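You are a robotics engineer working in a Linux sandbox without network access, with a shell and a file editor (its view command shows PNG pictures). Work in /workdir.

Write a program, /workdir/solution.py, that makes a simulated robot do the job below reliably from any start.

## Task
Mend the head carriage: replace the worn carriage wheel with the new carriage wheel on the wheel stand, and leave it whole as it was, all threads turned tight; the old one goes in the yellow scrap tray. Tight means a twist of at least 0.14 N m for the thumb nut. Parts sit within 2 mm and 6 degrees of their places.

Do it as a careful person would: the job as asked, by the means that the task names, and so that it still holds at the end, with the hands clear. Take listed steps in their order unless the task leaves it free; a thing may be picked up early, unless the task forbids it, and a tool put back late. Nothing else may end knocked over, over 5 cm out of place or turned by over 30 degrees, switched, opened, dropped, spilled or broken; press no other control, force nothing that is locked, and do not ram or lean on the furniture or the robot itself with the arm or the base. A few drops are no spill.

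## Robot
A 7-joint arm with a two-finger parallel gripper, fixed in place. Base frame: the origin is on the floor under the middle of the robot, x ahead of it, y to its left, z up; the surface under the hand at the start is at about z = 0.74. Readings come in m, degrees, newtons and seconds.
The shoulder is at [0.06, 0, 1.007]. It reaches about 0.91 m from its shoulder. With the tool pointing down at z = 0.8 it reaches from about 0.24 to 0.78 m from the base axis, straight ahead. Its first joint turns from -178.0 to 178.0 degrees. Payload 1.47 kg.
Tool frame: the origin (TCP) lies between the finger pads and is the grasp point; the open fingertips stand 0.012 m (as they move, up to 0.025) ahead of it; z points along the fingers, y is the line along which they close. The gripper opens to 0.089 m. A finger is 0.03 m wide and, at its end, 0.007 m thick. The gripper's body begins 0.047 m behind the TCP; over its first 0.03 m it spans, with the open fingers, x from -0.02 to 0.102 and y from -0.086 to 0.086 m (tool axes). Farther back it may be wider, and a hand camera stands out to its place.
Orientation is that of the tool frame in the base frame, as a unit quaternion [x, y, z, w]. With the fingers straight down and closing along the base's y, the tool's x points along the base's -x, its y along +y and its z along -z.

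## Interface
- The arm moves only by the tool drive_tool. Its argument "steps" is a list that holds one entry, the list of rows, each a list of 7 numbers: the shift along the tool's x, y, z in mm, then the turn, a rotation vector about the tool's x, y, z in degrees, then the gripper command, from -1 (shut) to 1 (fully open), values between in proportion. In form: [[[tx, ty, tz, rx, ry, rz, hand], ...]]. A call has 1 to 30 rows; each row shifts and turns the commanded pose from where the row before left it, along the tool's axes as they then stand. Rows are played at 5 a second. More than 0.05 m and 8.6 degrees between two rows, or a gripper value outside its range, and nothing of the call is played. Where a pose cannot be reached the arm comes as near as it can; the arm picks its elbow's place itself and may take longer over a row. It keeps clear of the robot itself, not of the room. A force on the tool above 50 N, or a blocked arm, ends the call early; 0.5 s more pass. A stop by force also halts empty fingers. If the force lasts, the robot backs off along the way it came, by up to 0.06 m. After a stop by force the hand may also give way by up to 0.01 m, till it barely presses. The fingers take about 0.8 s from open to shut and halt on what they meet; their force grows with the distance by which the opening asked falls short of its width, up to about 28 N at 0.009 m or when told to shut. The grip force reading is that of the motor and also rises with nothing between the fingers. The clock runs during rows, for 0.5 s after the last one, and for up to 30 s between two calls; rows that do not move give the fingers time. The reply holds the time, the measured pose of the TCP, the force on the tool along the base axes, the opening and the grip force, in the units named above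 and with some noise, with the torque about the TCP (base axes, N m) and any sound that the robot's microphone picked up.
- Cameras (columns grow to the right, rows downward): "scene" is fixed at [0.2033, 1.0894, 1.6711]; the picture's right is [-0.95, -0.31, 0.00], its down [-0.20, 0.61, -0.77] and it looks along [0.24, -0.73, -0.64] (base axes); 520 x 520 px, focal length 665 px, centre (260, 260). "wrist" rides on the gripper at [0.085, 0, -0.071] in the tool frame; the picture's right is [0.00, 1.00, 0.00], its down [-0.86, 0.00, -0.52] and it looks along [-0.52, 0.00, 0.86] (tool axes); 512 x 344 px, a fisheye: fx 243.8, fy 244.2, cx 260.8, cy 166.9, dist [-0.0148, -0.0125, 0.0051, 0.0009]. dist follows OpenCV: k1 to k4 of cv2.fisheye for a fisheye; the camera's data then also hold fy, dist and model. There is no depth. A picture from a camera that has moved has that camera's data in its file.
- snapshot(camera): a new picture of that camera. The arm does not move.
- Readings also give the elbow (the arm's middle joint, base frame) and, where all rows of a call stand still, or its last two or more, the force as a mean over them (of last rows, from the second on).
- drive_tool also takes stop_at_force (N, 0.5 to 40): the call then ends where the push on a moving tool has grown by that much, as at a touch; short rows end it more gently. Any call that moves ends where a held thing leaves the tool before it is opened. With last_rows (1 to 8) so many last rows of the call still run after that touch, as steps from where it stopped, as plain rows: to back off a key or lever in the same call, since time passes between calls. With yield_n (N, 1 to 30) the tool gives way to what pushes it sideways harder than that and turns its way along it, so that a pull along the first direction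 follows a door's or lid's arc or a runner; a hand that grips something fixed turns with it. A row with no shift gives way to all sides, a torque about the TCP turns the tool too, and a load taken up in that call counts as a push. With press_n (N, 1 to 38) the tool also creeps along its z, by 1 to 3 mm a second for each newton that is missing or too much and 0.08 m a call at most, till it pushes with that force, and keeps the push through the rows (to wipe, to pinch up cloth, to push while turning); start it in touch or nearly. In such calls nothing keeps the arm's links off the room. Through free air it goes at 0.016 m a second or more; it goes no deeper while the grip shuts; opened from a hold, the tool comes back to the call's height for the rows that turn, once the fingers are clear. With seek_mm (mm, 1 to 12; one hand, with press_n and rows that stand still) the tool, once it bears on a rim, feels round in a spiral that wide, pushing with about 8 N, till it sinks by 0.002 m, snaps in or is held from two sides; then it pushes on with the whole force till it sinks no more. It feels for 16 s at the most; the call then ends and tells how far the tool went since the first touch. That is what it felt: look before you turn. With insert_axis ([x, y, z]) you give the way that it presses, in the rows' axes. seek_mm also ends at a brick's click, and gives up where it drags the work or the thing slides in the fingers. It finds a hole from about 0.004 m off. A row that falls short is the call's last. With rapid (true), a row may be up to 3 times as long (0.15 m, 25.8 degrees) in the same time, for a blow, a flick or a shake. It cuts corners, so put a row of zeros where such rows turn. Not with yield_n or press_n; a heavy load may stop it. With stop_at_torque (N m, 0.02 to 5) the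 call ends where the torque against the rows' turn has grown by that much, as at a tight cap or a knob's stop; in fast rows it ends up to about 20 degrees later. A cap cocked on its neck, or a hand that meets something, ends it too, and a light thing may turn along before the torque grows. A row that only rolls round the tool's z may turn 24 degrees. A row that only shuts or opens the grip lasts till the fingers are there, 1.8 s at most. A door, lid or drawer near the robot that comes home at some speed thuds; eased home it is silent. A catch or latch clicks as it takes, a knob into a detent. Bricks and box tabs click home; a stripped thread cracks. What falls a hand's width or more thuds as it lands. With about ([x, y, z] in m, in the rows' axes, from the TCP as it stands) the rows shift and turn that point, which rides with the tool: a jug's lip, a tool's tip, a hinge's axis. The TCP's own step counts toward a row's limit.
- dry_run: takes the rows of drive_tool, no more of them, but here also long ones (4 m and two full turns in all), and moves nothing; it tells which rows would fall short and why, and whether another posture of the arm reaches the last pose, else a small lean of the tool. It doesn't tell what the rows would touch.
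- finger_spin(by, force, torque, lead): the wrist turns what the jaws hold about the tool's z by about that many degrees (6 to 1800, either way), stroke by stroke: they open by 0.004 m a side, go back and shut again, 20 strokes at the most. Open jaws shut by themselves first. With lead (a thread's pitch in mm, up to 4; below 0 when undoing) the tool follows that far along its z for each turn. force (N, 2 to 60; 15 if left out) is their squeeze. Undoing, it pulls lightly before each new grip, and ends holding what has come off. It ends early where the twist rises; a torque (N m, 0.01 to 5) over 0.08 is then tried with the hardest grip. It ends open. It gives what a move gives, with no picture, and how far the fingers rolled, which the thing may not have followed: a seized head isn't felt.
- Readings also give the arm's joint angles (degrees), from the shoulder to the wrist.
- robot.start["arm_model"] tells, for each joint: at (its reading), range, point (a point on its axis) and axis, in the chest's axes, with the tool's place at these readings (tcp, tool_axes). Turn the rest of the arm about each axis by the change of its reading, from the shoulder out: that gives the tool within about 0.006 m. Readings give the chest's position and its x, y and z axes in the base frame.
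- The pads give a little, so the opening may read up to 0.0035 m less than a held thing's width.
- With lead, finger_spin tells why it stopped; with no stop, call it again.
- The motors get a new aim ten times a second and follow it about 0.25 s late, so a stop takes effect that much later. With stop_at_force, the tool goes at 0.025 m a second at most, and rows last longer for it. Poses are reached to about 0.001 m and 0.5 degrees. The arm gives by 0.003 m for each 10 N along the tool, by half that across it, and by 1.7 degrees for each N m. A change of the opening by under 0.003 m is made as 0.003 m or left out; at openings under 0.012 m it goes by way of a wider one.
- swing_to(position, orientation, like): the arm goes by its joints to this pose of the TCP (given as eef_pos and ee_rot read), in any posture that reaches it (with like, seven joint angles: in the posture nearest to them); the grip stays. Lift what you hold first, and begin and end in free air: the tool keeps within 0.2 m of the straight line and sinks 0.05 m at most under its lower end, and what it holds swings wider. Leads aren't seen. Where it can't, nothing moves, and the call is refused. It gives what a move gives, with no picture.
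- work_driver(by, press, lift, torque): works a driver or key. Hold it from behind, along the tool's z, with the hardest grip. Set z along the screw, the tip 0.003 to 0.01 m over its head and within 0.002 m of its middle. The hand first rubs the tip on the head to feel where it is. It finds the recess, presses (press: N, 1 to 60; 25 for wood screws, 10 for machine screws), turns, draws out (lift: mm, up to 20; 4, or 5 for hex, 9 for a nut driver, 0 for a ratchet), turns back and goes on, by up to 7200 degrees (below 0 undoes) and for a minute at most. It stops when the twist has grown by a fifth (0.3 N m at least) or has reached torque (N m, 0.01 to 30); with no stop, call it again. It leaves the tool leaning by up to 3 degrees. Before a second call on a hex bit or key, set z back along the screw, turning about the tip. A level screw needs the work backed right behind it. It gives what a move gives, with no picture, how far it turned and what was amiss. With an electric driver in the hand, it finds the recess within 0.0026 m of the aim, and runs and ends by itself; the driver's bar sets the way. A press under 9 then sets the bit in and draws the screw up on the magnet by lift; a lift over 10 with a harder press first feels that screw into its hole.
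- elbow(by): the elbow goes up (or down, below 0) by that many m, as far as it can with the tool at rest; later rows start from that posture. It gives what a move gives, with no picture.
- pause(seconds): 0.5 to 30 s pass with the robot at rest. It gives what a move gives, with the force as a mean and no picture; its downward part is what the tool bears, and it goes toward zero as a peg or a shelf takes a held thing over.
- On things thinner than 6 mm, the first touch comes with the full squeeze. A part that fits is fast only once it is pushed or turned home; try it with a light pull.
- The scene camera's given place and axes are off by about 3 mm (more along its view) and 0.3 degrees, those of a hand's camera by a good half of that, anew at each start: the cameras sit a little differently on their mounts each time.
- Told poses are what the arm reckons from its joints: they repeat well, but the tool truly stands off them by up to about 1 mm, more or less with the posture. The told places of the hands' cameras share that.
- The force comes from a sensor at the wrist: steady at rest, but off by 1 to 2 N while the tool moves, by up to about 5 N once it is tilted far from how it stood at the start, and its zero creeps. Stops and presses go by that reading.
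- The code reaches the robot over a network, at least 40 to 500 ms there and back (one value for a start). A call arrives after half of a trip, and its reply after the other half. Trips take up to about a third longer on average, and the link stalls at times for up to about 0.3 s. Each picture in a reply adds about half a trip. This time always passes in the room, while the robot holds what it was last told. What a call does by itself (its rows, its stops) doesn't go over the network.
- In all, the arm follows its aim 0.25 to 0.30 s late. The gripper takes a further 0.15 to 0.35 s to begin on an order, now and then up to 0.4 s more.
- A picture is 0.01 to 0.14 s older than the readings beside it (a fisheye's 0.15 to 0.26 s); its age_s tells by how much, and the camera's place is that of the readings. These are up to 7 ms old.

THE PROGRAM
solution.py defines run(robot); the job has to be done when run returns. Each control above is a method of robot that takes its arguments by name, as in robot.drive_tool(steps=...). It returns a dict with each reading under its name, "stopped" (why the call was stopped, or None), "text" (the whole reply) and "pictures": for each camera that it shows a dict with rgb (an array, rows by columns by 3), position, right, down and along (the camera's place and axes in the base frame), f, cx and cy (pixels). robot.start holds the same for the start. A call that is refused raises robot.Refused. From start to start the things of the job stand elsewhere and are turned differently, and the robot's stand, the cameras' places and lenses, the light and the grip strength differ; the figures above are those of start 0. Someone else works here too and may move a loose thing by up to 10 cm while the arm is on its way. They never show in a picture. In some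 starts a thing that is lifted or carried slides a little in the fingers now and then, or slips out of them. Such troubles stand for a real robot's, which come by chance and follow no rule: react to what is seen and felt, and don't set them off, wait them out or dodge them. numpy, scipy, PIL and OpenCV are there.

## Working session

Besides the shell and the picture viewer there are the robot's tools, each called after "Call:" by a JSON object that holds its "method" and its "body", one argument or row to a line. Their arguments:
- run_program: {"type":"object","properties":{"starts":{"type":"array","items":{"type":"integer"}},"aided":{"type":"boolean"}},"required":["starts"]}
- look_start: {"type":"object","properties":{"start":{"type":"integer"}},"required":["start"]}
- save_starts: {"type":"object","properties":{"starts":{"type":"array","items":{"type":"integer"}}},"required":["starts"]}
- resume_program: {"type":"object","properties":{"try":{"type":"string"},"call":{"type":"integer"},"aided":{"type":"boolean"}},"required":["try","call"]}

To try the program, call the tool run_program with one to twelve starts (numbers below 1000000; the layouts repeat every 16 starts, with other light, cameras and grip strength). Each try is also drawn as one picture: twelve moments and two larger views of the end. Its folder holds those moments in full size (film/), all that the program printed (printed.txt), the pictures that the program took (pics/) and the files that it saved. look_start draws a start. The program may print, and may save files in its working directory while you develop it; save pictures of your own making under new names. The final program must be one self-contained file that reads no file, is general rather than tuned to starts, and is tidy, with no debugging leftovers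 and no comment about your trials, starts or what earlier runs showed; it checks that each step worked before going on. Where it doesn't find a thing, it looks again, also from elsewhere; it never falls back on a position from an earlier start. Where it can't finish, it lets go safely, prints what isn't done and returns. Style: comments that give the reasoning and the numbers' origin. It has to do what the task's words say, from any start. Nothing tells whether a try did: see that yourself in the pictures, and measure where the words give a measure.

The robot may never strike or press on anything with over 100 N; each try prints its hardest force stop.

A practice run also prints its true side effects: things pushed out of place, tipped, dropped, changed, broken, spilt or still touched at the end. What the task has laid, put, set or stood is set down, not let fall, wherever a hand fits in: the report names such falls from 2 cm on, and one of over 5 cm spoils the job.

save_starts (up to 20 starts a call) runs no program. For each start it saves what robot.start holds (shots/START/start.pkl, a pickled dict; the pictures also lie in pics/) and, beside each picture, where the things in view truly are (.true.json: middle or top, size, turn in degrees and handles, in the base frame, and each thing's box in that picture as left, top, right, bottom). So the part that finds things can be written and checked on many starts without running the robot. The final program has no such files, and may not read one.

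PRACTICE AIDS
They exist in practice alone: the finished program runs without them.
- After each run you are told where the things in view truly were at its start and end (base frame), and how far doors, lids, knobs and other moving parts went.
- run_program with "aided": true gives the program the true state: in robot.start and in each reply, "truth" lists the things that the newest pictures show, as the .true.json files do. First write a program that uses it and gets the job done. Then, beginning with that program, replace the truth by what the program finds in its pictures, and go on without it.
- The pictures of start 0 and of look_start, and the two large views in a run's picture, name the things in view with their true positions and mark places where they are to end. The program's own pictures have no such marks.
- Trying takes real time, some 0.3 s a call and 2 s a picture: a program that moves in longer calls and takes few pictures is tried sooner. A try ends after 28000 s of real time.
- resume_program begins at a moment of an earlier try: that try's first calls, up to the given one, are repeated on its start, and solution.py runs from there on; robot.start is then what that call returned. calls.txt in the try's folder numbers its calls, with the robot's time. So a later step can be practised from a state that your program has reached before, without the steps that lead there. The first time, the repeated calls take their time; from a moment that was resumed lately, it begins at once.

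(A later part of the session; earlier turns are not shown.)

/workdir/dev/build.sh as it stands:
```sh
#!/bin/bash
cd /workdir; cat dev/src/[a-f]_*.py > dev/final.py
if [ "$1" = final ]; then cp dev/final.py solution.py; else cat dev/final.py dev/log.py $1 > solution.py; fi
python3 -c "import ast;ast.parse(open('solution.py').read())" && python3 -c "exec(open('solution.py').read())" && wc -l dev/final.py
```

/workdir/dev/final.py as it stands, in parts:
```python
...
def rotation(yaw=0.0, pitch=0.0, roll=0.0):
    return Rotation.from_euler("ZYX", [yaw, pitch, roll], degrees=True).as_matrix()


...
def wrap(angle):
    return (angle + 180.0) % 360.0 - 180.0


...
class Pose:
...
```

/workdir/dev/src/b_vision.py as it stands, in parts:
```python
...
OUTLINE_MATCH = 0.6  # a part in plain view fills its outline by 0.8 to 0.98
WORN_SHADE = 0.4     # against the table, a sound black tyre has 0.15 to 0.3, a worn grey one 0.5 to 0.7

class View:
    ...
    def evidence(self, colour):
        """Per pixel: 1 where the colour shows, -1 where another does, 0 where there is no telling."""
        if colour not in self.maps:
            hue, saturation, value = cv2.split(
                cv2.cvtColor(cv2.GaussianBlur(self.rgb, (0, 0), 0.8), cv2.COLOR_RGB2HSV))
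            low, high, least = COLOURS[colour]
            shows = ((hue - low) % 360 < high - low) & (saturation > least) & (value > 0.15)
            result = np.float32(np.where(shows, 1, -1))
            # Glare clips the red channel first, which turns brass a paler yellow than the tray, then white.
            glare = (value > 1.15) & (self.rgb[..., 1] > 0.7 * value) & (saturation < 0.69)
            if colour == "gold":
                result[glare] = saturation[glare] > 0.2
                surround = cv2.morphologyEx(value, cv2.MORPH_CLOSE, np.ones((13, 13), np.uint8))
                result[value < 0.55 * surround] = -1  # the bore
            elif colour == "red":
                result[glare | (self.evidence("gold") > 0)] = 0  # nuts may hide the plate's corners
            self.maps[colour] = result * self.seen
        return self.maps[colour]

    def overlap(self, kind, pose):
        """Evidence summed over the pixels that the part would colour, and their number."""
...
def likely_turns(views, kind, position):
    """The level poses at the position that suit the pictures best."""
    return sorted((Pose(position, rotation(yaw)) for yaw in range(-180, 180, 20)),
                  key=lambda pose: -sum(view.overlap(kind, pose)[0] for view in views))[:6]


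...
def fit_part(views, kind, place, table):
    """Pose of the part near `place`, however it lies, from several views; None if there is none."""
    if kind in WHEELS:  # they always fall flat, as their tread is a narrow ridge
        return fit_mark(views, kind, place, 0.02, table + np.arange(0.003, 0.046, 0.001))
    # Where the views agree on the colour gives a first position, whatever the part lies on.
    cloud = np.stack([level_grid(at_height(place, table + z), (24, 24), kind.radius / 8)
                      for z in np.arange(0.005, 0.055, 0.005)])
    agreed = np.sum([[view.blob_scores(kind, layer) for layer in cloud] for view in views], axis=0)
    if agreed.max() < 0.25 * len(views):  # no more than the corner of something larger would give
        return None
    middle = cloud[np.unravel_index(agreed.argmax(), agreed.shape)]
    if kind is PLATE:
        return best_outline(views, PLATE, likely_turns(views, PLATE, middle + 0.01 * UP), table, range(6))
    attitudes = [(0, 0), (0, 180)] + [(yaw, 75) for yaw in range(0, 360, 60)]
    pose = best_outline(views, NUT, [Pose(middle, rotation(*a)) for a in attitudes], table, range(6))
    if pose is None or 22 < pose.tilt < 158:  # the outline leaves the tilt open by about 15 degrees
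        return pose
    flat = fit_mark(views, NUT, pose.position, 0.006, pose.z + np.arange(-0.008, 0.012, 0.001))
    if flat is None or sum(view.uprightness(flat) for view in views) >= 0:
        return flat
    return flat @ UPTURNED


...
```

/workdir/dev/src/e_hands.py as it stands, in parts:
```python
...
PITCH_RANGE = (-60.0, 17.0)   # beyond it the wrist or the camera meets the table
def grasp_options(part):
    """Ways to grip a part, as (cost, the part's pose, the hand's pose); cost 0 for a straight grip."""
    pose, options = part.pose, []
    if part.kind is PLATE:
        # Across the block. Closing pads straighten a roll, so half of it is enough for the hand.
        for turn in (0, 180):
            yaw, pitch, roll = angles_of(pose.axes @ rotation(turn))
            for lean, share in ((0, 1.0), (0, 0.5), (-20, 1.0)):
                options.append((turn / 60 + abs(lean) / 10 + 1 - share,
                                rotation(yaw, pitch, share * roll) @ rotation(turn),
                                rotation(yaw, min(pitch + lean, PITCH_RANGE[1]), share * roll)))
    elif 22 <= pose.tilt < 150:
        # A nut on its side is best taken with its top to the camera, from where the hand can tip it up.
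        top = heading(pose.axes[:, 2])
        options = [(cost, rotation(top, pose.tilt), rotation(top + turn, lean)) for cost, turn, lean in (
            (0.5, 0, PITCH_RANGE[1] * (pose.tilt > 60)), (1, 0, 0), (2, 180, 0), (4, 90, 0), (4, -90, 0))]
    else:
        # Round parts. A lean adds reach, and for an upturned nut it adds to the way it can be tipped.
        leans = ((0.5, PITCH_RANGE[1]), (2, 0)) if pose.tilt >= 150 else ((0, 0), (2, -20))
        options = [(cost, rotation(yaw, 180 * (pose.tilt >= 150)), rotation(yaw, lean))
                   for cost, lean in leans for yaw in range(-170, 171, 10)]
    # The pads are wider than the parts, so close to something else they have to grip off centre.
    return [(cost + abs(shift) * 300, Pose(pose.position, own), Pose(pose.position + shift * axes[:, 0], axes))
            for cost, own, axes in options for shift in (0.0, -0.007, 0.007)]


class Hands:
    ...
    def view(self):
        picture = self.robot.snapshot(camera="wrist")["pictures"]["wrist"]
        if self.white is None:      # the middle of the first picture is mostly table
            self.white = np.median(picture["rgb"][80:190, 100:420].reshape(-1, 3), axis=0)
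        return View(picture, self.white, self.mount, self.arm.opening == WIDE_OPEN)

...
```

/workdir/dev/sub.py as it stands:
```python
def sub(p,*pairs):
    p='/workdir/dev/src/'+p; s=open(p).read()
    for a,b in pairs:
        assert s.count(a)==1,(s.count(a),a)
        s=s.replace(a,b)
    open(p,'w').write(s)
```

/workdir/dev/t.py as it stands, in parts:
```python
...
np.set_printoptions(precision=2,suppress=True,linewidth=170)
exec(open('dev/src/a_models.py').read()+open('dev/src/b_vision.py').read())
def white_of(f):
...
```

```bash
cd /workdir; for s in 10 14; do grep -E '^< locate|##' runs/019_start$s/log.txt | grep -A2 -B1 'no longer' | cut -c1-200; done; echo; grep -n -B25 -A12 '##.*did not get' runs/019_start2/log.txt | grep -v snap| cut -c1-210
```

```text
< locate [0.5304 0.0969 0.7605] [-3.6  0.   0. ] level True TRUE [0.523, 0.097, 0.753] yaw -93.0 tilt 0 cpu 1.8
## Trying again: the front plate is no longer where it was.
< locate [0.53   0.1746 0.7605] [-11.4   0.    0. ] level True TRUE [0.523, 0.176, 0.753] yaw -101.0 tilt 0 cpu 2.4
< locate [ 0.6435 -0.0127  0.7845] [-0.5  0.   0. ] level True TRUE [0.636, -0.012, 0.778] yaw -90.0 tilt 0 cpu 1.8
< locate [0.4779 0.2464 0.7593] [0.6 0.  0. ] level True TRUE [0.471, 0.246, 0.753] yaw -90.0 tilt 0 cpu 2.0
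## Trying again: the front plate is no longer where it was.
< locate [0.4396 0.3238 0.7593] [2.3 0.  0. ] level True TRUE [0.433, 0.323, 0.753] yaw -88.0 tilt 0 cpu 2.2
< locate [0.5926 0.1392 0.7833] [-0.2  0.   0. ] level True TRUE [0.586, 0.138, 0.778] yaw -90.0 tilt 0 cpu 1.9

377-      drive2 c280 t737 [ 0.6183 -0.1171  0.7774] [-9.6  0.   0.5] F [-0.5, 0.1, -0.3] Tz 0.0 w 0.0336 j [7, -5, 1]  
378-      drive2 c281 t738 [ 0.619  -0.1165  0.7776] [-10.1  -0.   -0.2] F [-0.6, 0.2, -0.3] Tz 0.01 w 0.0336 j [7, -5, 2]  
379-      drive11 c282 t741 [ 0.619  -0.1175  0.7566] [-10.2  -0.   -0.2] F [-0.3, 0.4, -0.2] Tz 0.0 w 0.0336 j [6, -6, 2] {'stop_at_force': 5} 
380-      drive1 c283 t743 [ 0.6189 -0.1174  0.7565] [-10.2  -0.   -0.2] F [-0.4, 0.5, -0.1] Tz 0.0 w 0.0236 j [6, -6, 2]  
381-> seen_grip
383-< seen_grip [ 0.0001 -0.0002  0.0008] [0. 0. 0.] cpu 0.0
384-< pick_up True cpu 0.2
385-> aim_at [ 0.705  -0.0126  0.7585] [29.8  0.   0. ]
386-> carry_over [ 0.705  -0.0126  0.7585] [29.8  0.   0. ]
387-      drive11 c285 t746 [ 0.6192 -0.1174  0.7882] [-10.2  -0.1  -0.2] F [-0.4, 0.2, -0.4] Tz 0.0 w 0.0236 j [7, -5, 2] {'stop_at_force': 12} 
388-      drive8 c286 t748 [ 0.7051 -0.0129  0.7876] [29.8 -0.1 -0.3] F [-0.3, 0.4, -0.1] Tz 0.0 w 0.0236 j [14, -12, -24]  
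389-> seen_grip
391-< seen_grip [-0.0005 -0.0004  0.0008] [0. 0. 0.] cpu 0.0
392-      drive2 c288 t750 [ 0.7049 -0.013   0.7877] [29.7  0.1  0.3] F [-0.2, 0.2, -0.3] Tz 0.0 w 0.0236 j [15, -12, -24]  
393-      drive2 c289 t751 [ 0.7058 -0.0123  0.7888] [29.8 -0.1 -0.3] F [-0.3, 0.5, -0.5] Tz 0.0 w 0.0236 j [14, -12, -24]  
394-      drive2 c290 t752 [ 0.7041 -0.0124  0.7877] [29.7  0.   0.4] F [-0.2, 0.1, -0.3] Tz 0.0 w 0.0236 j [15, -12, -24]  
395-      drive30 c291 t756 [ 0.7051 -0.0121  0.7728] [29.8 -0.2  0.4] F [0.8, 1.1, -0.4] Tz 0.0 w 0.0236 j [14, -12, -24] {'stop_at_force': 5} stopped in row 17: the force on the tool changed by as much as was
396-      drive5 c292 t774 [ 0.7052 -0.012   0.7578] [30.8  0.7 -0.7] F [-9.5, -11.9, 10.1] Tz 0.01 w 0.0232 j [13, -13, -24] {'press_n': 8, 'seek_mm': 4} 
397-      drive1 c293 t776 [ 0.7054 -0.0118  0.7573] [31.   0.8 -0.6] F [-0.4, 0.3, -0.4] Tz 0.0 w 0.0344 j [13, -13, -24]  
398-< put_on False cpu 2.1
399-> put_on new wheel
400-> locate new wheel
401-      drive4 c295 t778 [0.706  0.0013 0.8111] [31.4 -0.1  0.1] F [-0.7, 0.0, -0.6] Tz -0.01 w 0.0344 j [14, -11, -25]  
402:## Trying again: the arm did not get to where it was sent.
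403-> free_hand
404-> chart_table
405-      drive2 c296 t779 [0.7062 0.0013 0.8151] [31.4 -0.1  0.1] F [-0.1, -0.3, -0.5] Tz 0.0 w 0.0344 j [15, -11, -25]  
406-      drive9 c297 t781 [ 0.5935 -0.0102  1.0107] [ -0.7 -25.1  -0.2] F [-0.5, 0.4, -0.2] Tz -0.03 w 0.0887 j [16, 4, -3]  
408-< chart_table tray [0.7444 0.2201 0.7403] [-90.4   0.    0. ] cpu 0.4
409-> put_on new wheel
410-> locate new wheel
411-      drive7 c300 t784 [ 0.7058 -0.0124  0.8301] [-0.9  0.   0. ] F [-0.3, -0.2, -0.3] Tz 0.01 w 0.0887 j [13, -10, 5]  
413-      drive2 c303 t786 [ 0.7056 -0.0123  0.83  ] [-0.8  0.   0. ] F [-0.3, -0.1, -0.5] Tz 0.01 w 0.0887 j [13, -10, 5]  
```

```bash
cd /workdir; n=$(grep -n '##.*does not get tight' runs/019_start13/log.txt | cut -d: -f1); sed -n "$((n-135)),$((n+85))p" runs/019_start13/log.txt | grep -v snap| cut -c1-190
```

```text
      drive3 c492 t1275 [0.6556 0.0374 0.7842] [30.6 -0.1  0.2] F [0.2, -0.9, 0.0] Tz 0.02 w 0.0312 j [6, -5, -24]  
      drive2 c493 t1277 [0.6568 0.0379 0.7842] [30.1 -0.  -0.4] F [0.1, -0.8, 0.3] Tz 0.02 w 0.0312 j [6, -5, -23]  
      drive2 c494 t1278 [0.6551 0.0377 0.7842] [30.1 -0.1  0.2] F [-0.1, -0.8, 0.2] Tz 0.01 w 0.0312 j [6, -4, -24]  
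< nut_is_down True cpu 0.1
## Thumb nut 3 holds 0.22 N m.
< put_on_nut True cpu 2.1
> chart_table
      drive3 c496 t1280 [0.6547 0.0379 0.8156] [30.1 -0.1  0.2] F [0.2, -0.6, 0.2] Tz 0.0 w 0.0312 j [7, -4, -24]  
      drive8 c497 t1283 [0.5438 0.0292 1.0111] [  3.5 -25.   -0.1] F [0.1, -0.6, 0.1] Tz 0.05 w 0.0888 j [8, 4, -3]  
< chart_table tray [0.6949 0.2721 0.7413] [-89.8   0.    0. ] cpu 0.3
> put_on_nut 1
> locate thumb nut
      drive8 c500 t1287 [0.6911 0.1476 0.8314] [13.2  0.2 -0.3] F [0.0, -0.7, 0.0] Tz 0.01 w 0.0888 j [12, -9, 5]  
      drive2 c503 t1290 [0.6932 0.1472 0.8309] [13.2  0.2 -0.3] F [0.0, -0.7, 0.1] Tz 0.01 w 0.0888 j [12, -9, 5]  
      drive12 c506 t1294 [0.6936 0.1481 0.8318] [-66.9   0.3   0.3] F [-0.3, -0.8, 0.4] Tz 0.01 w 0.0888 j [-3, 3, 78]  
      drive22 c509 t1300 [0.693  0.1481 0.8314] [93.1 -0.3 -0. ] F [-0.1, -0.8, 0.3] Tz 0.01 w 0.0888 j [25, -19, -70]  
< locate [0.6912 0.1475 0.7506] [0. 0. 0.] level True TRUE [0.691, 0.147, 0.747] yaw -169.0 tilt 0 cpu 1.5
> pick_up thumb nut
> choose_grasp thumb nut
< choose_grasp [0.6912 0.1475 0.7506] [10.  0.  0.] True cpu 0.1
      drive13 c512 t1307 [0.6911 0.1477 0.7802] [10.2  0.1 -0.2] F [-0.1, -0.7, 0.3] Tz 0.01 w 0.0345 j [10, -9, 8]  
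      drive2 c514 t1309 [0.6908 0.1476 0.7706] [10.2  0.1 -0.2] F [-0.2, -0.9, 0.1] Tz 0.0 w 0.0345 j [10, -9, 8]  
      drive11 c515 t1312 [0.6913 0.1469 0.7502] [9.8 0.2 0.2] F [-0.2, -0.6, 0.2] Tz 0.01 w 0.0345 j [10, -9, 8] {'stop_at_force': 5} 
      drive1 c516 t1314 [0.6916 0.1472 0.7506] [9.8 0.1 0.2] F [-0.3, -0.6, 0.6] Tz 0.0 w 0.0243 j [10, -9, 8]  
> seen_grip
< seen_grip [-0.0006 -0.0001 -0.    ] [0. 0. 0.] cpu 0.0
< pick_up True cpu 0.2
> start_thread thumb nut
> aim_at [0.7166 0.0658 0.7896] [80.8  0.   0. ]
> carry_over [0.7166 0.0658 0.7896] [80.8  0.   0. ]
      drive17 c518 t1319 [0.6915 0.1471 0.8003] [9.8 0.1 0.2] F [-0.1, -0.9, -0.4] Tz 0.01 w 0.0243 j [10, -8, 8] {'stop_at_force': 12} 
      drive10 c519 t1322 [0.7167 0.0652 0.7999] [80.6 -0.1 -0.1] F [0.0, -0.6, -0.1] Tz 0.01 w 0.0243 j [22, -18, -66]  
> seen_grip
< seen_grip [-0.0009 -0.0007 -0.    ] [0. 0. 0.] cpu 0.0
      drive2 c521 t1324 [0.7168 0.0653 0.8   ] [80.5 -0.1 -0.2] F [0.0, -0.7, -0.3] Tz 0.01 w 0.0243 j [22, -18, -65]  
      drive2 c522 t1325 [0.7167 0.0663 0.8   ] [81.   0.1  0.2] F [-0.1, -0.5, -0.4] Tz 0.0 w 0.024 j [22, -18, -66]  
      drive2 c523 t1327 [0.7169 0.0655 0.7997] [80.5 -0.1 -0.1] F [-0.2, -0.7, -0.2] Tz 0.01 w 0.024 j [22, -18, -65]  
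      drive29 c524 t1332 [0.7163 0.0659 0.789 ] [81.  -0.1 -0.1] F [-0.2, -0.2, 0.1] Tz 0.02 w 0.024 j [22, -19, -66] {'stop_at_force': 4} stopped in row 24: the force on the tool changed by
      drive10 c525 t1336 [0.7159 0.0663 0.7888] [20.6 -0.1  0.1] F [-0.2, -0.3, -0.1] Tz 0.01 w 0.024 j [10, -9, -10] {'stop_at_torque': 0.1} 
> comes_off
      drive3 c526 t1337 [0.7159 0.0663 0.7888] [20.7 -0.1 -0. ] F [2.5, 0.0, -5.2] Tz -0.01 w 0.024 j [10, -9, -10]  
      drive1 c527 t1338 [0.7159 0.0663 0.7888] [20.7 -0.1 -0. ] F [-0.7, -0.7, -1.0] Tz -0.01 w 0.024 j [10, -9, -10]  
< comes_off False cpu 0.0
      drive1 c528 t1340 [0.716  0.0664 0.7889] [20.7 -0.1 -0. ] F [-0.1, -0.5, 0.1] Tz 0.01 w 0.0312 j [10, -9, -10]  
      drive9 c529 t1343 [0.7159 0.0651 0.7884] [80.5  0.1  0.1] F [-0.2, -0.9, 0.2] Tz 0.01 w 0.0312 j [21, -18, -66]  
      drive2 c530 t1344 [0.7173 0.0657 0.7886] [80.9  0.1  0.1] F [-0.1, -0.9, 0.2] Tz 0.01 w 0.0312 j [21, -18, -66]  
      drive2 c531 t1345 [0.7161 0.0652 0.7889] [80.9  0.1  0.1] F [-0.4, -1.0, 0.3] Tz 0.01 w 0.0312 j [21, -18, -66]  
> screw_down thumb nut
      drive3 c532 t1347 [0.717  0.0655 0.7891] [20.4 -0.2  0.2] F [-0.3, -0.7, -0.1] Tz 0.02 w 0.0312 j [10, -8, -11]  
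      drive24 c533 t1356 [0.7151 0.0661 0.7886] [20.6  0.1  0. ] F [-4.4, -0.5, 0.7] Tz 0.1 w 0.024 j [9, -8, -11] {'stop_at_torque': 0.1} 
      drive24 c534 t1366 [0.7147 0.066  0.7877] [20.7  0.1  0.2] F [-4.9, 0.0, 0.9] Tz 0.1 w 0.024 j [8, -6, -12] {'stop_at_torque': 0.1} 
      drive24 c535 t1371 [0.7146 0.0661 0.7874] [20.8 -0.1  0.3] F [-0.2, -0.6, 0.2] Tz 0.01 w 0.0312 j [8, -6, -12] {'stop_at_torque': 0.1} stopped in row 9: the torque grew by the amount a
      drive1 c536 t1372 [0.7147 0.066  0.7876] [20.9 -0.1  0.3] F [-0.2, -1.0, 0.2] Tz 0.02 w 0.0312 j [8, -6, -12]  
> nut_is_down thumb nut
      drive9 c537 t1375 [0.7165 0.0648 0.784 ] [80.8  0.1  0.1] F [-0.1, -0.8, 0.0] Tz 0.0 w 0.0312 j [18, -16, -67]  
      drive2 c538 t1376 [0.7175 0.0654 0.784 ] [80.7  0.1  0.1] F [-0.2, -0.5, -0.2] Tz 0.01 w 0.0312 j [18, -16, -67]  
      drive2 c539 t1378 [0.7163 0.0653 0.7848] [81.1 -0.1 -0.2] F [0.0, -0.5, 0.1] Tz 0.01 w 0.0312 j [18, -16, -67]  
< nut_is_down False cpu 0.1
< screw_down False cpu 0.1
> screw_down thumb nut
      drive3 c541 t1380 [0.7158 0.0654 0.784 ] [20.8 -0.1  0.1] F [-0.4, -0.7, 0.1] Tz 0.03 w 0.0312 j [7, -6, -12]  
      drive24 c542 t1389 [0.7155 0.0663 0.7841] [20.9  0.  -0.1] F [-3.7, 0.1, 0.9] Tz 0.04 w 0.0237 j [6, -5, -12] {'stop_at_torque': 0.1} 
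      drive24 c543 t1399 [0.7156 0.0663 0.784 ] [20.9 -0.1 -0. ] F [-3.9, -0.1, 0.8] Tz 0.04 w 0.024 j [7, -6, -12] {'stop_at_torque': 0.1} 
      drive24 c544 t1408 [0.7152 0.0662 0.784 ] [21.  -0.1 -0.1] F [-3.9, -0.1, 1.2] Tz 0.04 w 0.0237 j [6, -6, -12] {'stop_at_torque': 0.1} 
      drive24 c545 t1418 [0.7159 0.0665 0.7836] [20.7 -0.3 -0.1] F [-1.6, 0.7, 0.1] Tz 0.0 w 0.0237 j [6, -5, -12] {'stop_at_torque': 0.1} 
      drive24 c546 t1427 [0.7156 0.0662 0.7831] [21.  -0.4  0.1] F [-1.8, 1.2, -0.2] Tz 0.03 w 0.0237 j [7, -6, -12] {'stop_at_torque': 0.1} 
      drive24 c547 t1438 [0.7157 0.0661 0.7831] [21.  -0.2 -0. ] F [-4.6, 1.0, 1.1] Tz 0.03 w 0.024 j [6, -5, -13] {'stop_at_torque': 0.1} 
      drive1 c548 t1439 [0.7157 0.0661 0.7831] [21.1 -0.2 -0. ] F [-0.7, 1.9, -0.3] Tz -0.01 w 0.024 j [6, -5, -13]  
      drive24 c549 t1449 [0.7157 0.0661 0.7838] [21.  -0.2 -0. ] F [-1.4, 1.7, -0.4] Tz -0.02 w 0.024 j [7, -6, -12] {'stop_at_torque': 0.1} 
      drive24 c550 t1459 [0.7151 0.066  0.7829] [20.8 -0.2 -0. ] F [-0.2, -0.6, 0.0] Tz 0.04 w 0.024 j [6, -5, -12] {'stop_at_torque': 0.1} stopped in row 24: the torque grew by the amount a
      drive1 c551 t1460 [0.7151 0.066  0.7829] [20.9 -0.2 -0. ] F [-0.1, -0.8, -0.3] Tz 0.01 w 0.0312 j [6, -5, -12]  
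> nut_is_down thumb nut
      drive9 c552 t1463 [0.7168 0.0655 0.7844] [81.1  0.2  0.1] F [-0.4, -0.4, 0.0] Tz 0.01 w 0.0312 j [17, -15, -68]  
      drive2 c553 t1464 [0.7168 0.0653 0.7843] [80.5 -0.  -0.3] F [-0.1, -0.4, -0.2] Tz 0.01 w 0.0312 j [17, -15, -67]  
< nut_is_down True cpu 0.0
< screw_down True cpu 0.2
> tighten
      drive2 c555 t1466 [0.7168 0.0654 0.7844] [80.5 -0.  -0.3] F [0.1, -0.5, -0.2] Tz 0.0 w 0.0312 j [17, -15, -67]  
      drive1 c556 t1468 [0.7163 0.0651 0.7832] [80.6 -0.5  0. ] F [-1.2, 0.3, -0.2] Tz 0.03 w 0.0237 j [17, -14, -68]  
      drive30 c557 t1475 [0.7155 0.0655 0.7832] [50.7 -0.4  0.2] F [-4.7, 1.3, 0.5] Tz 0.03 w 0.0237 j [11, -9, -40] {'stop_at_torque': 0.12} 
      drive1 c558 t1477 [0.7155 0.0655 0.7833] [50.7 -0.3  0.1] F [-0.3, -0.6, -0.4] Tz 0.01 w 0.0312 j [11, -10, -40]  
< tighten 0.0 cpu 0.0
> nut_is_down thumb nut
      drive5 c559 t1479 [0.7172 0.0652 0.7836] [80.7 -0.2  0. ] F [-0.5, -0.7, -0.2] Tz 0.01 w 0.0312 j [17, -14, -68]  
      drive2 c560 t1481 [0.716  0.0645 0.7844] [80.6 -0.2 -0.1] F [-0.4, -0.9, -0.2] Tz 0.01 w 0.0312 j [17, -14, -68]  
      drive2 c561 t1482 [0.7167 0.066  0.7843] [80.9  0.2  0.1] F [-0.1, -0.7, -0.4] Tz 0.0 w 0.0312 j [17, -15, -68]  
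< nut_is_down True cpu 0.0
> tighten
      drive2 c563 t1484 [0.7165 0.0658 0.7835] [80.9  0.2  0.1] F [-0.3, -0.7, -0.2] Tz 0.02 w 0.0312 j [17, -15, -68]  
      drive1 c564 t1486 [0.7164 0.0659 0.7835] [80.9  0.3  0.2] F [-0.6, -0.7, -0.3] Tz 0.01 w 0.0237 j [17, -15, -68]  
      drive30 c565 t1493 [0.7161 0.0661 0.7834] [50.8  0.2  0.1] F [-0.3, -0.9, 0.0] Tz 0.02 w 0.0237 j [11, -10, -40] {'stop_at_torque': 0.12} 
      drive1 c566 t1494 [0.7162 0.0661 0.7834] [50.8  0.2  0.2] F [-0.1, -0.8, 0.2] Tz 0.01 w 0.0312 j [11, -10, -40]  
< tighten 0.0 cpu 0.0
> nut_is_down thumb nut
      drive5 c567 t1496 [0.7163 0.0645 0.7834] [80.7  0.3  0.1] F [-0.4, -0.7, 0.1] Tz 0.0 w 0.0312 j [16, -14, -68]  
      drive2 c568 t1498 [0.7174 0.0656 0.7838] [80.6 -0.4 -0. ] F [-0.1, -0.6, 0.0] Tz 0.01 w 0.0312 j [17, -14, -68]  
      drive2 c569 t1499 [0.7161 0.0658 0.7848] [81.1  0.  -0.4] F [0.1, -0.6, -0.3] Tz 0.01 w 0.0312 j [16, -15, -68]  
< nut_is_down True cpu 0.0
> tighten
      drive2 c571 t1501 [0.7162 0.0657 0.7849] [81.1  0.  -0.4] F [-0.2, -0.7, -0.4] Tz 0.01 w 0.0312 j [16, -15, -68]  
      drive1 c572 t1503 [0.7162 0.0659 0.7849] [81.1  0.1 -0.1] F [-0.5, 0.1, 0.0] Tz 0.03 w 0.024 j [16, -15, -68]  
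      drive30 c573 t1510 [0.7158 0.0661 0.7848] [51.1  0.  -0.1] F [-0.2, -0.9, -0.1] Tz 0.04 w 0.024 j [11, -10, -40] {'stop_at_torque': 0.12} 
      drive1 c574 t1512 [0.7158 0.0661 0.7848] [51.1  0.  -0.1] F [-0.1, -0.5, -0.1] Tz 0.01 w 0.0312 j [11, -10, -40]  
< tighten 0.0 cpu 0.0
> nut_is_down thumb nut
      drive5 c575 t1514 [0.7161 0.0652 0.7834] [80.8 -0.   0.4] F [-0.4, -0.6, 0.0] Tz 0.01 w 0.0312 j [16, -14, -68]  
      drive2 c576 t1515 [0.7176 0.065  0.785 ] [80.7  0.1 -0.1] F [-0.5, -0.7, 0.2] Tz 0.01 w 0.0312 j [16, -14, -68]  
      drive2 c577 t1517 [0.7166 0.0654 0.7839] [80.7  0.1 -0.1] F [-0.3, -0.5, 0.2] Tz 0.01 w 0.0312 j [16, -14, -68]  
< nut_is_down True cpu 0.0
> tighten
      drive2 c579 t1519 [0.7165 0.0654 0.7838] [80.7  0.1 -0.1] F [-0.4, -0.6, 0.2] Tz 0.01 w 0.0312 j [16, -14, -68]  
      drive1 c580 t1520 [0.7164 0.0654 0.7838] [80.7  0.1 -0.1] F [-0.8, -0.6, 0.5] Tz 0.02 w 0.0237 j [16, -14, -68]  
      drive30 c581 t1527 [0.716  0.0656 0.7837] [51.  -0.  -0.3] F [-1.5, 1.5, 0.2] Tz 0.03 w 0.0237 j [11, -10, -40] {'stop_at_torque': 0.12} 
      drive1 c582 t1529 [0.7162 0.0646 0.7836] [51.  -0.  -0.3] F [-0.5, -0.8, 0.1] Tz 0.02 w 0.0312 j [11, -10, -40]  
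< tighten 0.0 cpu 0.0
> nut_is_down thumb nut
      drive5 c583 t1531 [0.7164 0.0647 0.7841] [80.7  0.1 -0.3] F [-0.2, -0.5, 0.1] Tz 0.0 w 0.0312 j [16, -14, -68]  
      drive2 c584 t1532 [0.7163 0.0649 0.784 ] [81.1 -0.2  0.4] F [-0.3, -0.7, 0.2] Tz 0.01 w 0.0312 j [16, -14, -68]  
      drive2 c585 t1534 [0.7171 0.0661 0.7841] [80.6  0.1 -0.3] F [-0.4, -0.7, -0.3] Tz 0.0 w 0.0312 j [16, -14, -67]  
< nut_is_down True cpu 0.1
## Trying again: the thumb nut does not get tight.
> free_hand
> chart_table
      drive3 c587 t1536 [0.7176 0.0661 0.8159] [80.6  0.1 -0.3] F [-0.5, -0.7, -0.1] Tz 0.01 w 0.0312 j [17, -14, -68]  
      drive14 c588 t1540 [0.5439 0.0279 1.012 ] [  3.3 -25.    0.1] F [-0.2, -0.8, -0.2] Tz 0.05 w 0.0888 j [18, 10, -7]  
< chart_table tray [0.695  0.2728 0.7413] [-89.9   0.    0. ] cpu 0.5
> put_on_nut 1
> locate thumb nut
      drive8 c591 t1544 [0.716  0.0658 0.8313] [5.8 0.2 0.2] F [-0.4, -0.5, 0.4] Tz 0.01 w 0.0888 j [18, -14, 7]  
      drive2 c594 t1547 [0.708  0.0655 0.831 ] [5.8 0.2 0.2] F [-0.8, -0.7, 0.1] Tz 0.0 w 0.0888 j [18, -13, 7]  
      drive12 c597 t1551 [0.7091 0.0655 0.8312] [-74.2   0.    0. ] F [-0.2, -0.6, 0.1] Tz 0.01 w 0.0888 j [4, -3, 81]  
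      drive21 c600 t1558 [0.7088 0.065  0.8312] [85.5  0.1  0.1] F [-0.6, -0.6, -0.1] Tz 0.0 w 0.0888 j [32, -26, -67]  
< locate [0.7165 0.066  0.7841] [0. 0. 0.] level True TRUE [0.716, 0.066, 0.781] yaw 35.0 tilt 0 cpu 1.3
> reach_for_nut thumb nut
      drive3 c602 t1561 [0.7168 0.065  0.8139] [79.7  0.   0. ] F [-0.7, -0.4, -0.1] Tz 0.01 w 0.0309 j [30, -25, -61]  
      drive2 c604 t1564 [0.7169 0.0653 0.8039] [79.7  0.   0. ] F [-0.6, -0.4, 0.1] Tz 0.0 w 0.0309 j [30, -26, -61]  
      drive2 c605 t1565 [0.7169 0.0655 0.8039] [79.7  0.   0. ] F [-0.4, -0.2, 0.2] Tz 0.0 w 0.0309 j [30, -26, -61]  
      drive2 c606 t1566 [0.7158 0.0652 0.804 ] [79.7  0.   0. ] F [-0.5, -0.5, -0.2] Tz 0.0 w 0.0309 j [30, -25, -61]  
      drive10 c607 t1569 [0.717  0.0649 0.7844] [79.1  0.   0. ] F [-0.3, -0.7, 0.1] Tz 0.01 w 0.0309 j [29, -26, -60] {'stop_at_force': 5} 
      drive2 c609 t1572 [0.7171 0.065  0.7845] [79.1  0.   0. ] F [-0.2, -0.5, 0.3] Tz 0.01 w 0.0309 j [30, -26, -60]  
      drive2 c610 t1573 [0.7159 0.0649 0.7847] [79.7  0.   0. ] F [-0.4, -0.5, -0.1] Tz 0.01 w 0.0309 j [30, -26, -61]  
      drive2 c611 t1574 [0.7169 0.0649 0.7835] [79.7  0.   0. ] F [0.1, -0.4, 0.3] Tz 0.01 w 0.0309 j [30, -26, -61]  
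< reach_for_nut seat [0.7165 0.0648 0.7841] [79.6  0.   0. ] cpu 0.1
> screw_down thumb nut
      drive3 c612 t1576 [0.7165 0.0646 0.7838] [19.8  0.1 -0.3] F [-0.3, -0.8, 0.0] Tz 0.02 w 0.0309 j [20, -18, -5]  
      drive24 c613 t1585 [0.7158 0.0662 0.7832] [19.9  0.3  0.1] F [-4.1, 1.0, 0.3] Tz 0.13 w 0.024 j [19, -17, -5] {'stop_at_torque': 0.1} 
      drive24 c614 t1589 [0.7163 0.0641 0.7834] [77.9  0.1 -0.2] F [-0.6, -0.5, 0.3] Tz -0.02 w 0.024 j [28, -25, -59] {'stop_at_torque': 0.1} stopped in row 7: the torque grew by the amount
      drive1 c615 t1590 [0.7163 0.0641 0.7835] [77.9  0.1 -0.2] F [-0.4, -0.7, 0.1] Tz 0.02 w 0.0312 j [28, -25, -59]  
> nut_is_down thumb nut
      drive2 c616 t1592 [0.7169 0.0653 0.7837] [79.4  0.1 -0.1] F [-0.4, -0.3, -0.1] Tz 0.01 w 0.0312 j [29, -25, -61]  
      drive2 c617 t1593 [0.7164 0.0647 0.7843] [79.4  0.1 -0.2] F [-0.3, -0.4, 0.4] Tz 0.02 w 0.0312 j [29, -25, -61]  
< nut_is_down True cpu 0.1
< screw_down True cpu 0.1
> tighten
      drive2 c619 t1595 [0.7164 0.0648 0.7841] [79.4  0.1 -0.2] F [-0.4, -0.5, 0.2] Tz 0.02 w 0.0312 j [29, -25, -61]  
      drive1 c620 t1597 [0.7163 0.0644 0.784 ] [79.9 -0.2  0. ] F [-0.9, -0.7, 0.0] Tz 0.03 w 0.0237 j [29, -25, -62]  
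      drive30 c621 t1598 [0.7163 0.0645 0.784 ] [79.1 -0.2  0. ] F [-1.1, -0.1, 0.2] Tz -0.22 w 0.0237 j [29, -25, -61] {'stop_at_torque': 0.12} stopped in row 2: the torque grew by the amou
      drive2 c622 t1600 [0.7163 0.0645 0.784 ] [79.  -0.2  0. ] F [-0.5, -0.7, 0.0] Tz 0.18 w 0.0237 j [29, -25, -61]  
      drive2 c623 t1601 [0.7162 0.0646 0.784 ] [78.  -0.2  0. ] F [-0.2, -0.7, 0.3] Tz 0.25 w 0.0237 j [28, -25, -60]  
      drive2 c624 t1602 [0.7162 0.0646 0.784 ] [76.9 -0.2  0.1] F [-0.4, -0.7, 0.1] Tz 0.24 w 0.0237 j [28, -25, -59]  
      drive2 c625 t1604 [0.7162 0.0647 0.784 ] [76.1 -0.2  0.1] F [-0.2, -0.5, 0.2] Tz 0.3 w 0.024 j [28, -24, -58]  
      drive1 c626 t1605 [0.7162 0.0646 0.784 ] [75.5 -0.3  0. ] F [-0.3, -0.6, 0.1] Tz 0.01 w 0.0312 j [28, -24, -58]  
< tighten 0.24333333333333332 cpu 0.0
> nut_is_down thumb nut
      drive2 c627 t1606 [0.7163 0.0646 0.7842] [80.1  0.2 -0.3] F [-0.3, -0.6, 0.0] Tz 0.01 w 0.0312 j [29, -25, -61]  
      drive2 c628 t1608 [0.7162 0.0648 0.7842] [79.4 -0.2  0.1] F [-0.5, -0.8, 0.0] Tz 0.01 w 0.0312 j [29, -25, -61]  
< nut_is_down True cpu 0.0
## Thumb nut 2 holds 0.24 N m.
< put_on_nut True cpu 1.6
> chart_table
      drive3 c630 t1610 [0.7167 0.0649 0.8164] [79.4 -0.1  0.2] F [-0.2, -0.9, 0.1] Tz 0.01 w 0.0312 j [29, -24, -62]  
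      drive14 c631 t1614 [0.5442 0.0285 1.011 ] [  3.4 -24.8   0.1] F [-0.2, -0.8, -0.3] Tz 0.05 w 0.0888 j [34, 20, -15]  
< chart_table tray [0.6942 0.2717 0.7413] [-89.8   0.    0. ] cpu 0.4
> put_on_nut 0
> locate thumb nut
      drive8 c634 t1618 [ 0.6835 -0.0741  0.8307] [-6.9  0.1  0.2] F [0.1, -0.5, -0.1] Tz 0.02 w 0.0888 j [29, -21, 12]  
      drive2 c637 t1620 [ 0.6847 -0.077   0.8315] [-6.8  0.   0.2] F [-0.4, -0.5, -0.1] Tz 0.02 w 0.0888 j [29, -21, 12]  
      drive12 c640 t1625 [ 0.6852 -0.0771  0.8317] [-87.1  -0.2  -0.1] F [-0.2, -0.6, -0.1] Tz 0.02 w 0.0888 j [14, -10, 86]  
      drive22 c643 t1631 [ 0.6848 -0.0767  0.8319] [73.2  0.1 -0.3] F [-0.4, -0.6, 0.4] Tz 0.01 w 0.0888 j [44, -34, -62]  
< locate [ 0.6825 -0.075   0.7506] [0. 0. 0.] level True TRUE [0.682, -0.075, 0.747] yaw -82.0 tilt 0 cpu 1.2
> pick_up thumb nut
> choose_grasp thumb nut
< choose_grasp [ 0.6825 -0.075   0.7506] [-10.   0.   0.] True cpu 0.1
      drive13 c646 t1637 [ 0.6824 -0.0752  0.7798] [-9.9  0.2  0.1] F [-0.2, -0.9, 0.0] Tz 0.02 w 0.0339 j [28, -23, 16]  
      drive2 c648 t1639 [ 0.6824 -0.075   0.7706] [-9.9  0.1  0.1] F [-0.6, -0.6, 0.1] Tz 0.02 w 0.0339 j [27, -23, 16]  
      drive10 c649 t1642 [ 0.6826 -0.0751  0.7507] [-9.9  0.1  0.1] F [-0.4, -0.7, 0.0] Tz 0.02 w 0.0339 j [26, -24, 17] {'stop_at_force': 5} 
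      drive1 c650 t1644 [ 0.6825 -0.075   0.7506] [-10.4   0.1   0.1] F [-0.5, -0.6, 0.2] Tz 0.01 w 0.024 j [26, -24, 17]  
> seen_grip
< seen_grip [-0.0002 -0.0005  0.    ] [0. 0. 0.] cpu 0.0
< pick_up True cpu 0.2
```

```bash
cd /workdir; grep -h -c seek_mm runs/01[789]_*/log.txt | tr '\n' ' '; echo; for f in runs/01[789]_*/log.txt; do grep -B1 -A5 seek_mm $f | grep -E 'drive' | sed "s#^ *#${f:5:11} #" | cut -c1-175; done; echo; n=$(grep -n '##.*has slid' runs/019_start15/log.txt | cut -d: -f1); sed -n "$((n-22)),$((n+22))p" runs/019_start15/log.txt | grep -v snap| cut -c1-170
```

```text
0 0 0 0 0 0 0 0 1 0 0 0 0 1 0 0 0 0 0 1 
019_start10 drive30 c291 t752 [ 0.6065 -0.0126  0.7861] [29.5  0.  -0.1] F [-0.9, 0.5, -0.4] Tz -0.01 w 0.0231 j [4, -2, -29] {'stop_at_force': 5} stopped in row 9: the force 
019_start10 drive5 c292 t756 [ 0.6056 -0.0126  0.7609] [30.1 -0.2 -0.2] F [-0.8, 0.3, 0.5] Tz -0.01 w 0.0231 j [4, -3, -30] {'press_n': 8, 'seek_mm': 4} stopped in row 5: it s
019_start10 drive1 c293 t757 [ 0.6055 -0.0126  0.7608] [30.  -0.2 -0.2] F [-0.6, 0.1, -0.5] Tz -0.01 w 0.0343 j [4, -3, -30]  
019_start10 drive4 c295 t759 [ 0.6064 -0.0129  0.8157] [30.  -0.2 -0.2] F [-0.7, 0.0, -0.6] Tz 0.0 w 0.0343 j [4, -2, -30]  
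019_start2/ drive30 c291 t756 [ 0.7051 -0.0121  0.7728] [29.8 -0.2  0.4] F [0.8, 1.1, -0.4] Tz 0.0 w 0.0236 j [14, -12, -24] {'stop_at_force': 5} stopped in row 17: the force 
019_start2/ drive5 c292 t774 [ 0.7052 -0.012   0.7578] [30.8  0.7 -0.7] F [-9.5, -11.9, 10.1] Tz 0.01 w 0.0232 j [13, -13, -24] {'press_n': 8, 'seek_mm': 4} 
019_start2/ drive1 c293 t776 [ 0.7054 -0.0118  0.7573] [31.   0.8 -0.6] F [-0.4, 0.3, -0.4] Tz 0.0 w 0.0344 j [13, -13, -24]  
019_start2/ drive4 c295 t778 [0.706  0.0013 0.8111] [31.4 -0.1  0.1] F [-0.7, 0.0, -0.6] Tz -0.01 w 0.0344 j [14, -11, -25]  
019_start9/ drive30 c285 t761 [0.5554 0.038  0.7847] [29.5 -0.1 -0.3] F [-0.1, 0.6, 0.5] Tz -0.03 w 0.0241 j [32, -18, -12] {'stop_at_force': 5} stopped in row 8: the force on
019_start9/ drive5 c286 t770 [0.555  0.0374 0.76  ] [29.7 -1.4 -0.4] F [0.1, 0.5, 0.9] Tz -0.02 w 0.0241 j [30, -20, -11] {'press_n': 8, 'seek_mm': 4} stopped in row 5: it san
019_start9/ drive1 c287 t772 [0.5549 0.0374 0.76  ] [29.7 -1.4 -0.4] F [-0.2, 0.4, 0.4] Tz -0.02 w 0.0339 j [30, -20, -11]  
019_start9/ drive4 c289 t774 [0.555  0.0373 0.8164] [29.6 -1.4 -0.4] F [-0.2, 0.5, 0.2] Tz -0.02 w 0.0339 j [33, -13, -16]  

< locate [0.6926 0.1427 0.75  ] [0. 0. 0.] level True TRUE [0.692, 0.142, 0.747] yaw 70.0 tilt 0 cpu 1.4
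> pick_up thumb nut
> choose_grasp thumb nut
< choose_grasp [0.6926 0.1427 0.75  ] [-130.    0.    0.] True cpu 0.1
      drive10 c490 t1108 [0.6926 0.1426 0.7797] [-129.9    0.    -0.1] F [-0.1, 0.1, -0.3] Tz 0.03 w 0.0337 j [-22, 19, 132]  
      drive2 c492 t1110 [0.6934 0.1434 0.7697] [-129.9    0.    -0.1] F [0.4, 0.1, -0.2] Tz 0.03 w 0.0337 j [-22, 20, 132]  
      drive2 c493 t1111 [0.6936 0.1434 0.7698] [-129.9    0.1    0. ] F [0.3, -0.1, -0.2] Tz 0.03 w 0.0337 j [-22, 20, 132]  
      drive10 c494 t1113 [0.6937 0.1433 0.7504] [-129.9    0.    -0.1] F [0.0, -0.2, -0.3] Tz 0.04 w 0.0337 j [-21, 20, 132] {'stop_at_force': 5} 
      drive1 c495 t1115 [0.6938 0.1431 0.7504] [-129.9   -0.2    0.4] F [0.1, 0.1, 0.1] Tz 0.03 w 0.0241 j [-22, 20, 132]  
> seen_grip
< seen_grip [ 0.0007  0.0004 -0.0004] [0. 0. 0.] cpu 0.0
< pick_up True cpu 0.2
> start_thread thumb nut
> aim_at [0.6166 0.1654 0.7894] [80.7  0.   0. ]
> carry_over [0.6166 0.1654 0.7894] [80.7  0.   0. ]
      drive17 c497 t1119 [0.6937 0.1432 0.8001] [-129.9   -0.2    0.4] F [-0.2, 0.0, -0.9] Tz 0.03 w 0.0241 j [-23, 18, 133] {'stop_at_force': 12} 
      drive28 c498 t1126 [0.6166 0.1655 0.7997] [80.5  0.4  0.2] F [0.2, -0.1, -1.2] Tz 0.03 w 0.0241 j [17, -12, -56]  
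> seen_grip
< seen_grip [ 0.002  -0.0001 -0.0004] [0. 0. 0.] cpu 0.0
## Trying again: the thumb nut has slid in the fingers.
> free_hand
> park
> carry_over [0.493  0.2199 0.7504] [-3.1  0.   0. ]
      drive12 c501 t1129 [0.493  0.2202 0.7994] [-3.  -0.1 -0.1] F [0.0, 0.0, -0.8] Tz 0.03 w 0.0241 j [7, -3, 32]  
> set_down [0.493  0.2199 0.7504] [-3.1  0.   0. ]
      drive11 c502 t1132 [0.4935 0.2206 0.7585] [-3.  -0.1 -0.1] F [-0.1, 0.2, -0.6] Tz 0.04 w 0.0241 j [6, -4, 33] {'stop_at_force': 4} 
      drive20 c503 t1135 [0.4935 0.2205 0.7503] [-2.9 -0.1 -0.1] F [-0.2, -0.2, -0.3] Tz 0.03 w 0.0241 j [6, -4, 33] {'stop_at_force': 3} stopped in row 10: the force on 
      drive1 c504 t1136 [0.4935 0.2205 0.7502] [-2.9 -0.1 -0.1] F [-0.2, -0.2, -0.4] Tz 0.03 w 0.034 j [6, -4, 33]  
> chart_table
      drive5 c505 t1138 [0.4935 0.2197 0.8159] [-2.9 -0.1 -0.1] F [0.2, 0.1, -0.3] Tz 0.02 w 0.034 j [7, -3, 32]  
      drive7 c506 t1140 [0.4471 0.1001 1.0097] [ 13.9 -24.9   0.3] F [-0.1, 0.0, -0.6] Tz 0.02 w 0.0888 j [-3, -3, 2]  
< chart_table tray [0.6088 0.2682 0.7407] [-71.2   0.    0. ] cpu 0.5
> put_on_nut 1
> locate thumb nut
      drive7 c509 t1143 [0.4945 0.2212 0.8302] [26.8 -0.1 -0. ] F [-0.1, 0.0, -0.3] Tz 0.03 w 0.0888 j [2, -1, 1]  
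      drive2 c512 t1144 [0.4988 0.222  0.8311] [26.8 -0.2 -0.1] F [0.1, 0.3, -0.3] Tz 0.02 w 0.0888 j [2, -1, 1]  
      drive12 c515 t1148 [0.498  0.2223 0.8309] [-53.2   0.2   0.2] F [0.3, -0.3, -0.5] Tz 0.03 w 0.0888 j [-5, 2, 79]  
      drive22 c518 t1153 [0.4981 0.2229 0.8311] [107.1   0.3   0. ] F [0.2, -0.2, -0.1] Tz 0.02 w 0.0888 j [13, -4, -77]  
```

```bash
cd /workdir; cp -r dev/src dev/src_019; python3 - <<'E'
exec(open('dev/sub.py').read())
sub('b_vision.py',
('''                result[glare | (self.evidence("gold") > 0)] = 0  # nuts may hide the plate's corners
''','''                # Nuts may hide the plate's corners, with their bores and blurred rims as well.
                nuts = ndimage.binary_dilation(ndimage.binary_fill_holes(self.evidence("gold") > 0), iterations=2)
                result[glare | nuts] = 0
'''),
('''    """The level poses at the position that suit the pictures best."""
    return sorted((Pose(position, rotation(yaw)) for yaw in range(-180, 180, 20)),
                  key=lambda pose: -sum(view.overlap(kind, pose)[0] for view in views))[:6]
''','''    """Three well different level poses that suit the pictures: the plate is nearly equilateral."""
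    poses = [Pose(position, rotation(yaw)) for yaw in range(-180, 180, 10)]
    chosen = []
    for pose in sorted(poses, key=lambda pose: -sum(view.overlap(kind, pose)[0] for view in views)):
        if all(abs(wrap(pose.yaw - other.yaw)) > 75 for other in chosen):
            chosen.append(pose)
    return chosen[:3]
'''),
('''    if pose is None or 22 < pose.tilt < 158:  # the outline leaves the tilt open by about 15 degrees
''','''    if pose is None or FLAT < pose.tilt < 180 - FLAT:
'''),
('''WORN_SHADE = 0.4 ''','''FLAT = 30            # a flat nut's outline fits tilts of up to 24; resting on collar and disc it has 38
WORN_SHADE = 0.4 '''))
sub('e_hands.py',('elif 22 <= pose.tilt < 150:','elif FLAT < pose.tilt < 180 - FLAT:'),
('''        leans = ((0.5, PITCH_RANGE[1]), (2, 0)) if pose.tilt >= 150 else ((0, 0), (2, -20))
        options = [(cost, rotation(yaw, 180 * (pose.tilt >= 150)), rotation(yaw, lean))
''','''        upturned = pose.tilt > 90
        leans = ((0.5, PITCH_RANGE[1]), (2, 0)) if upturned else ((0, 0), (2, -20))
        options = [(cost, rotation(yaw, 180 * upturned), rotation(yaw, lean))
'''))
E
dev/build.sh; (python3 dev/t9.py plate > tmp/p.txt &  python3 dev/t9.py nut > tmp/n.txt; wait); grep -E 'BAD|bad|NONE' tmp/p.txt tmp/n.txt
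```

```text
1366 dev/final.py
tmp/p.txt:bad 0 of 50 cpu each 2.0
tmp/n.txt:bad 0 of 118 cpu each 1.6
```

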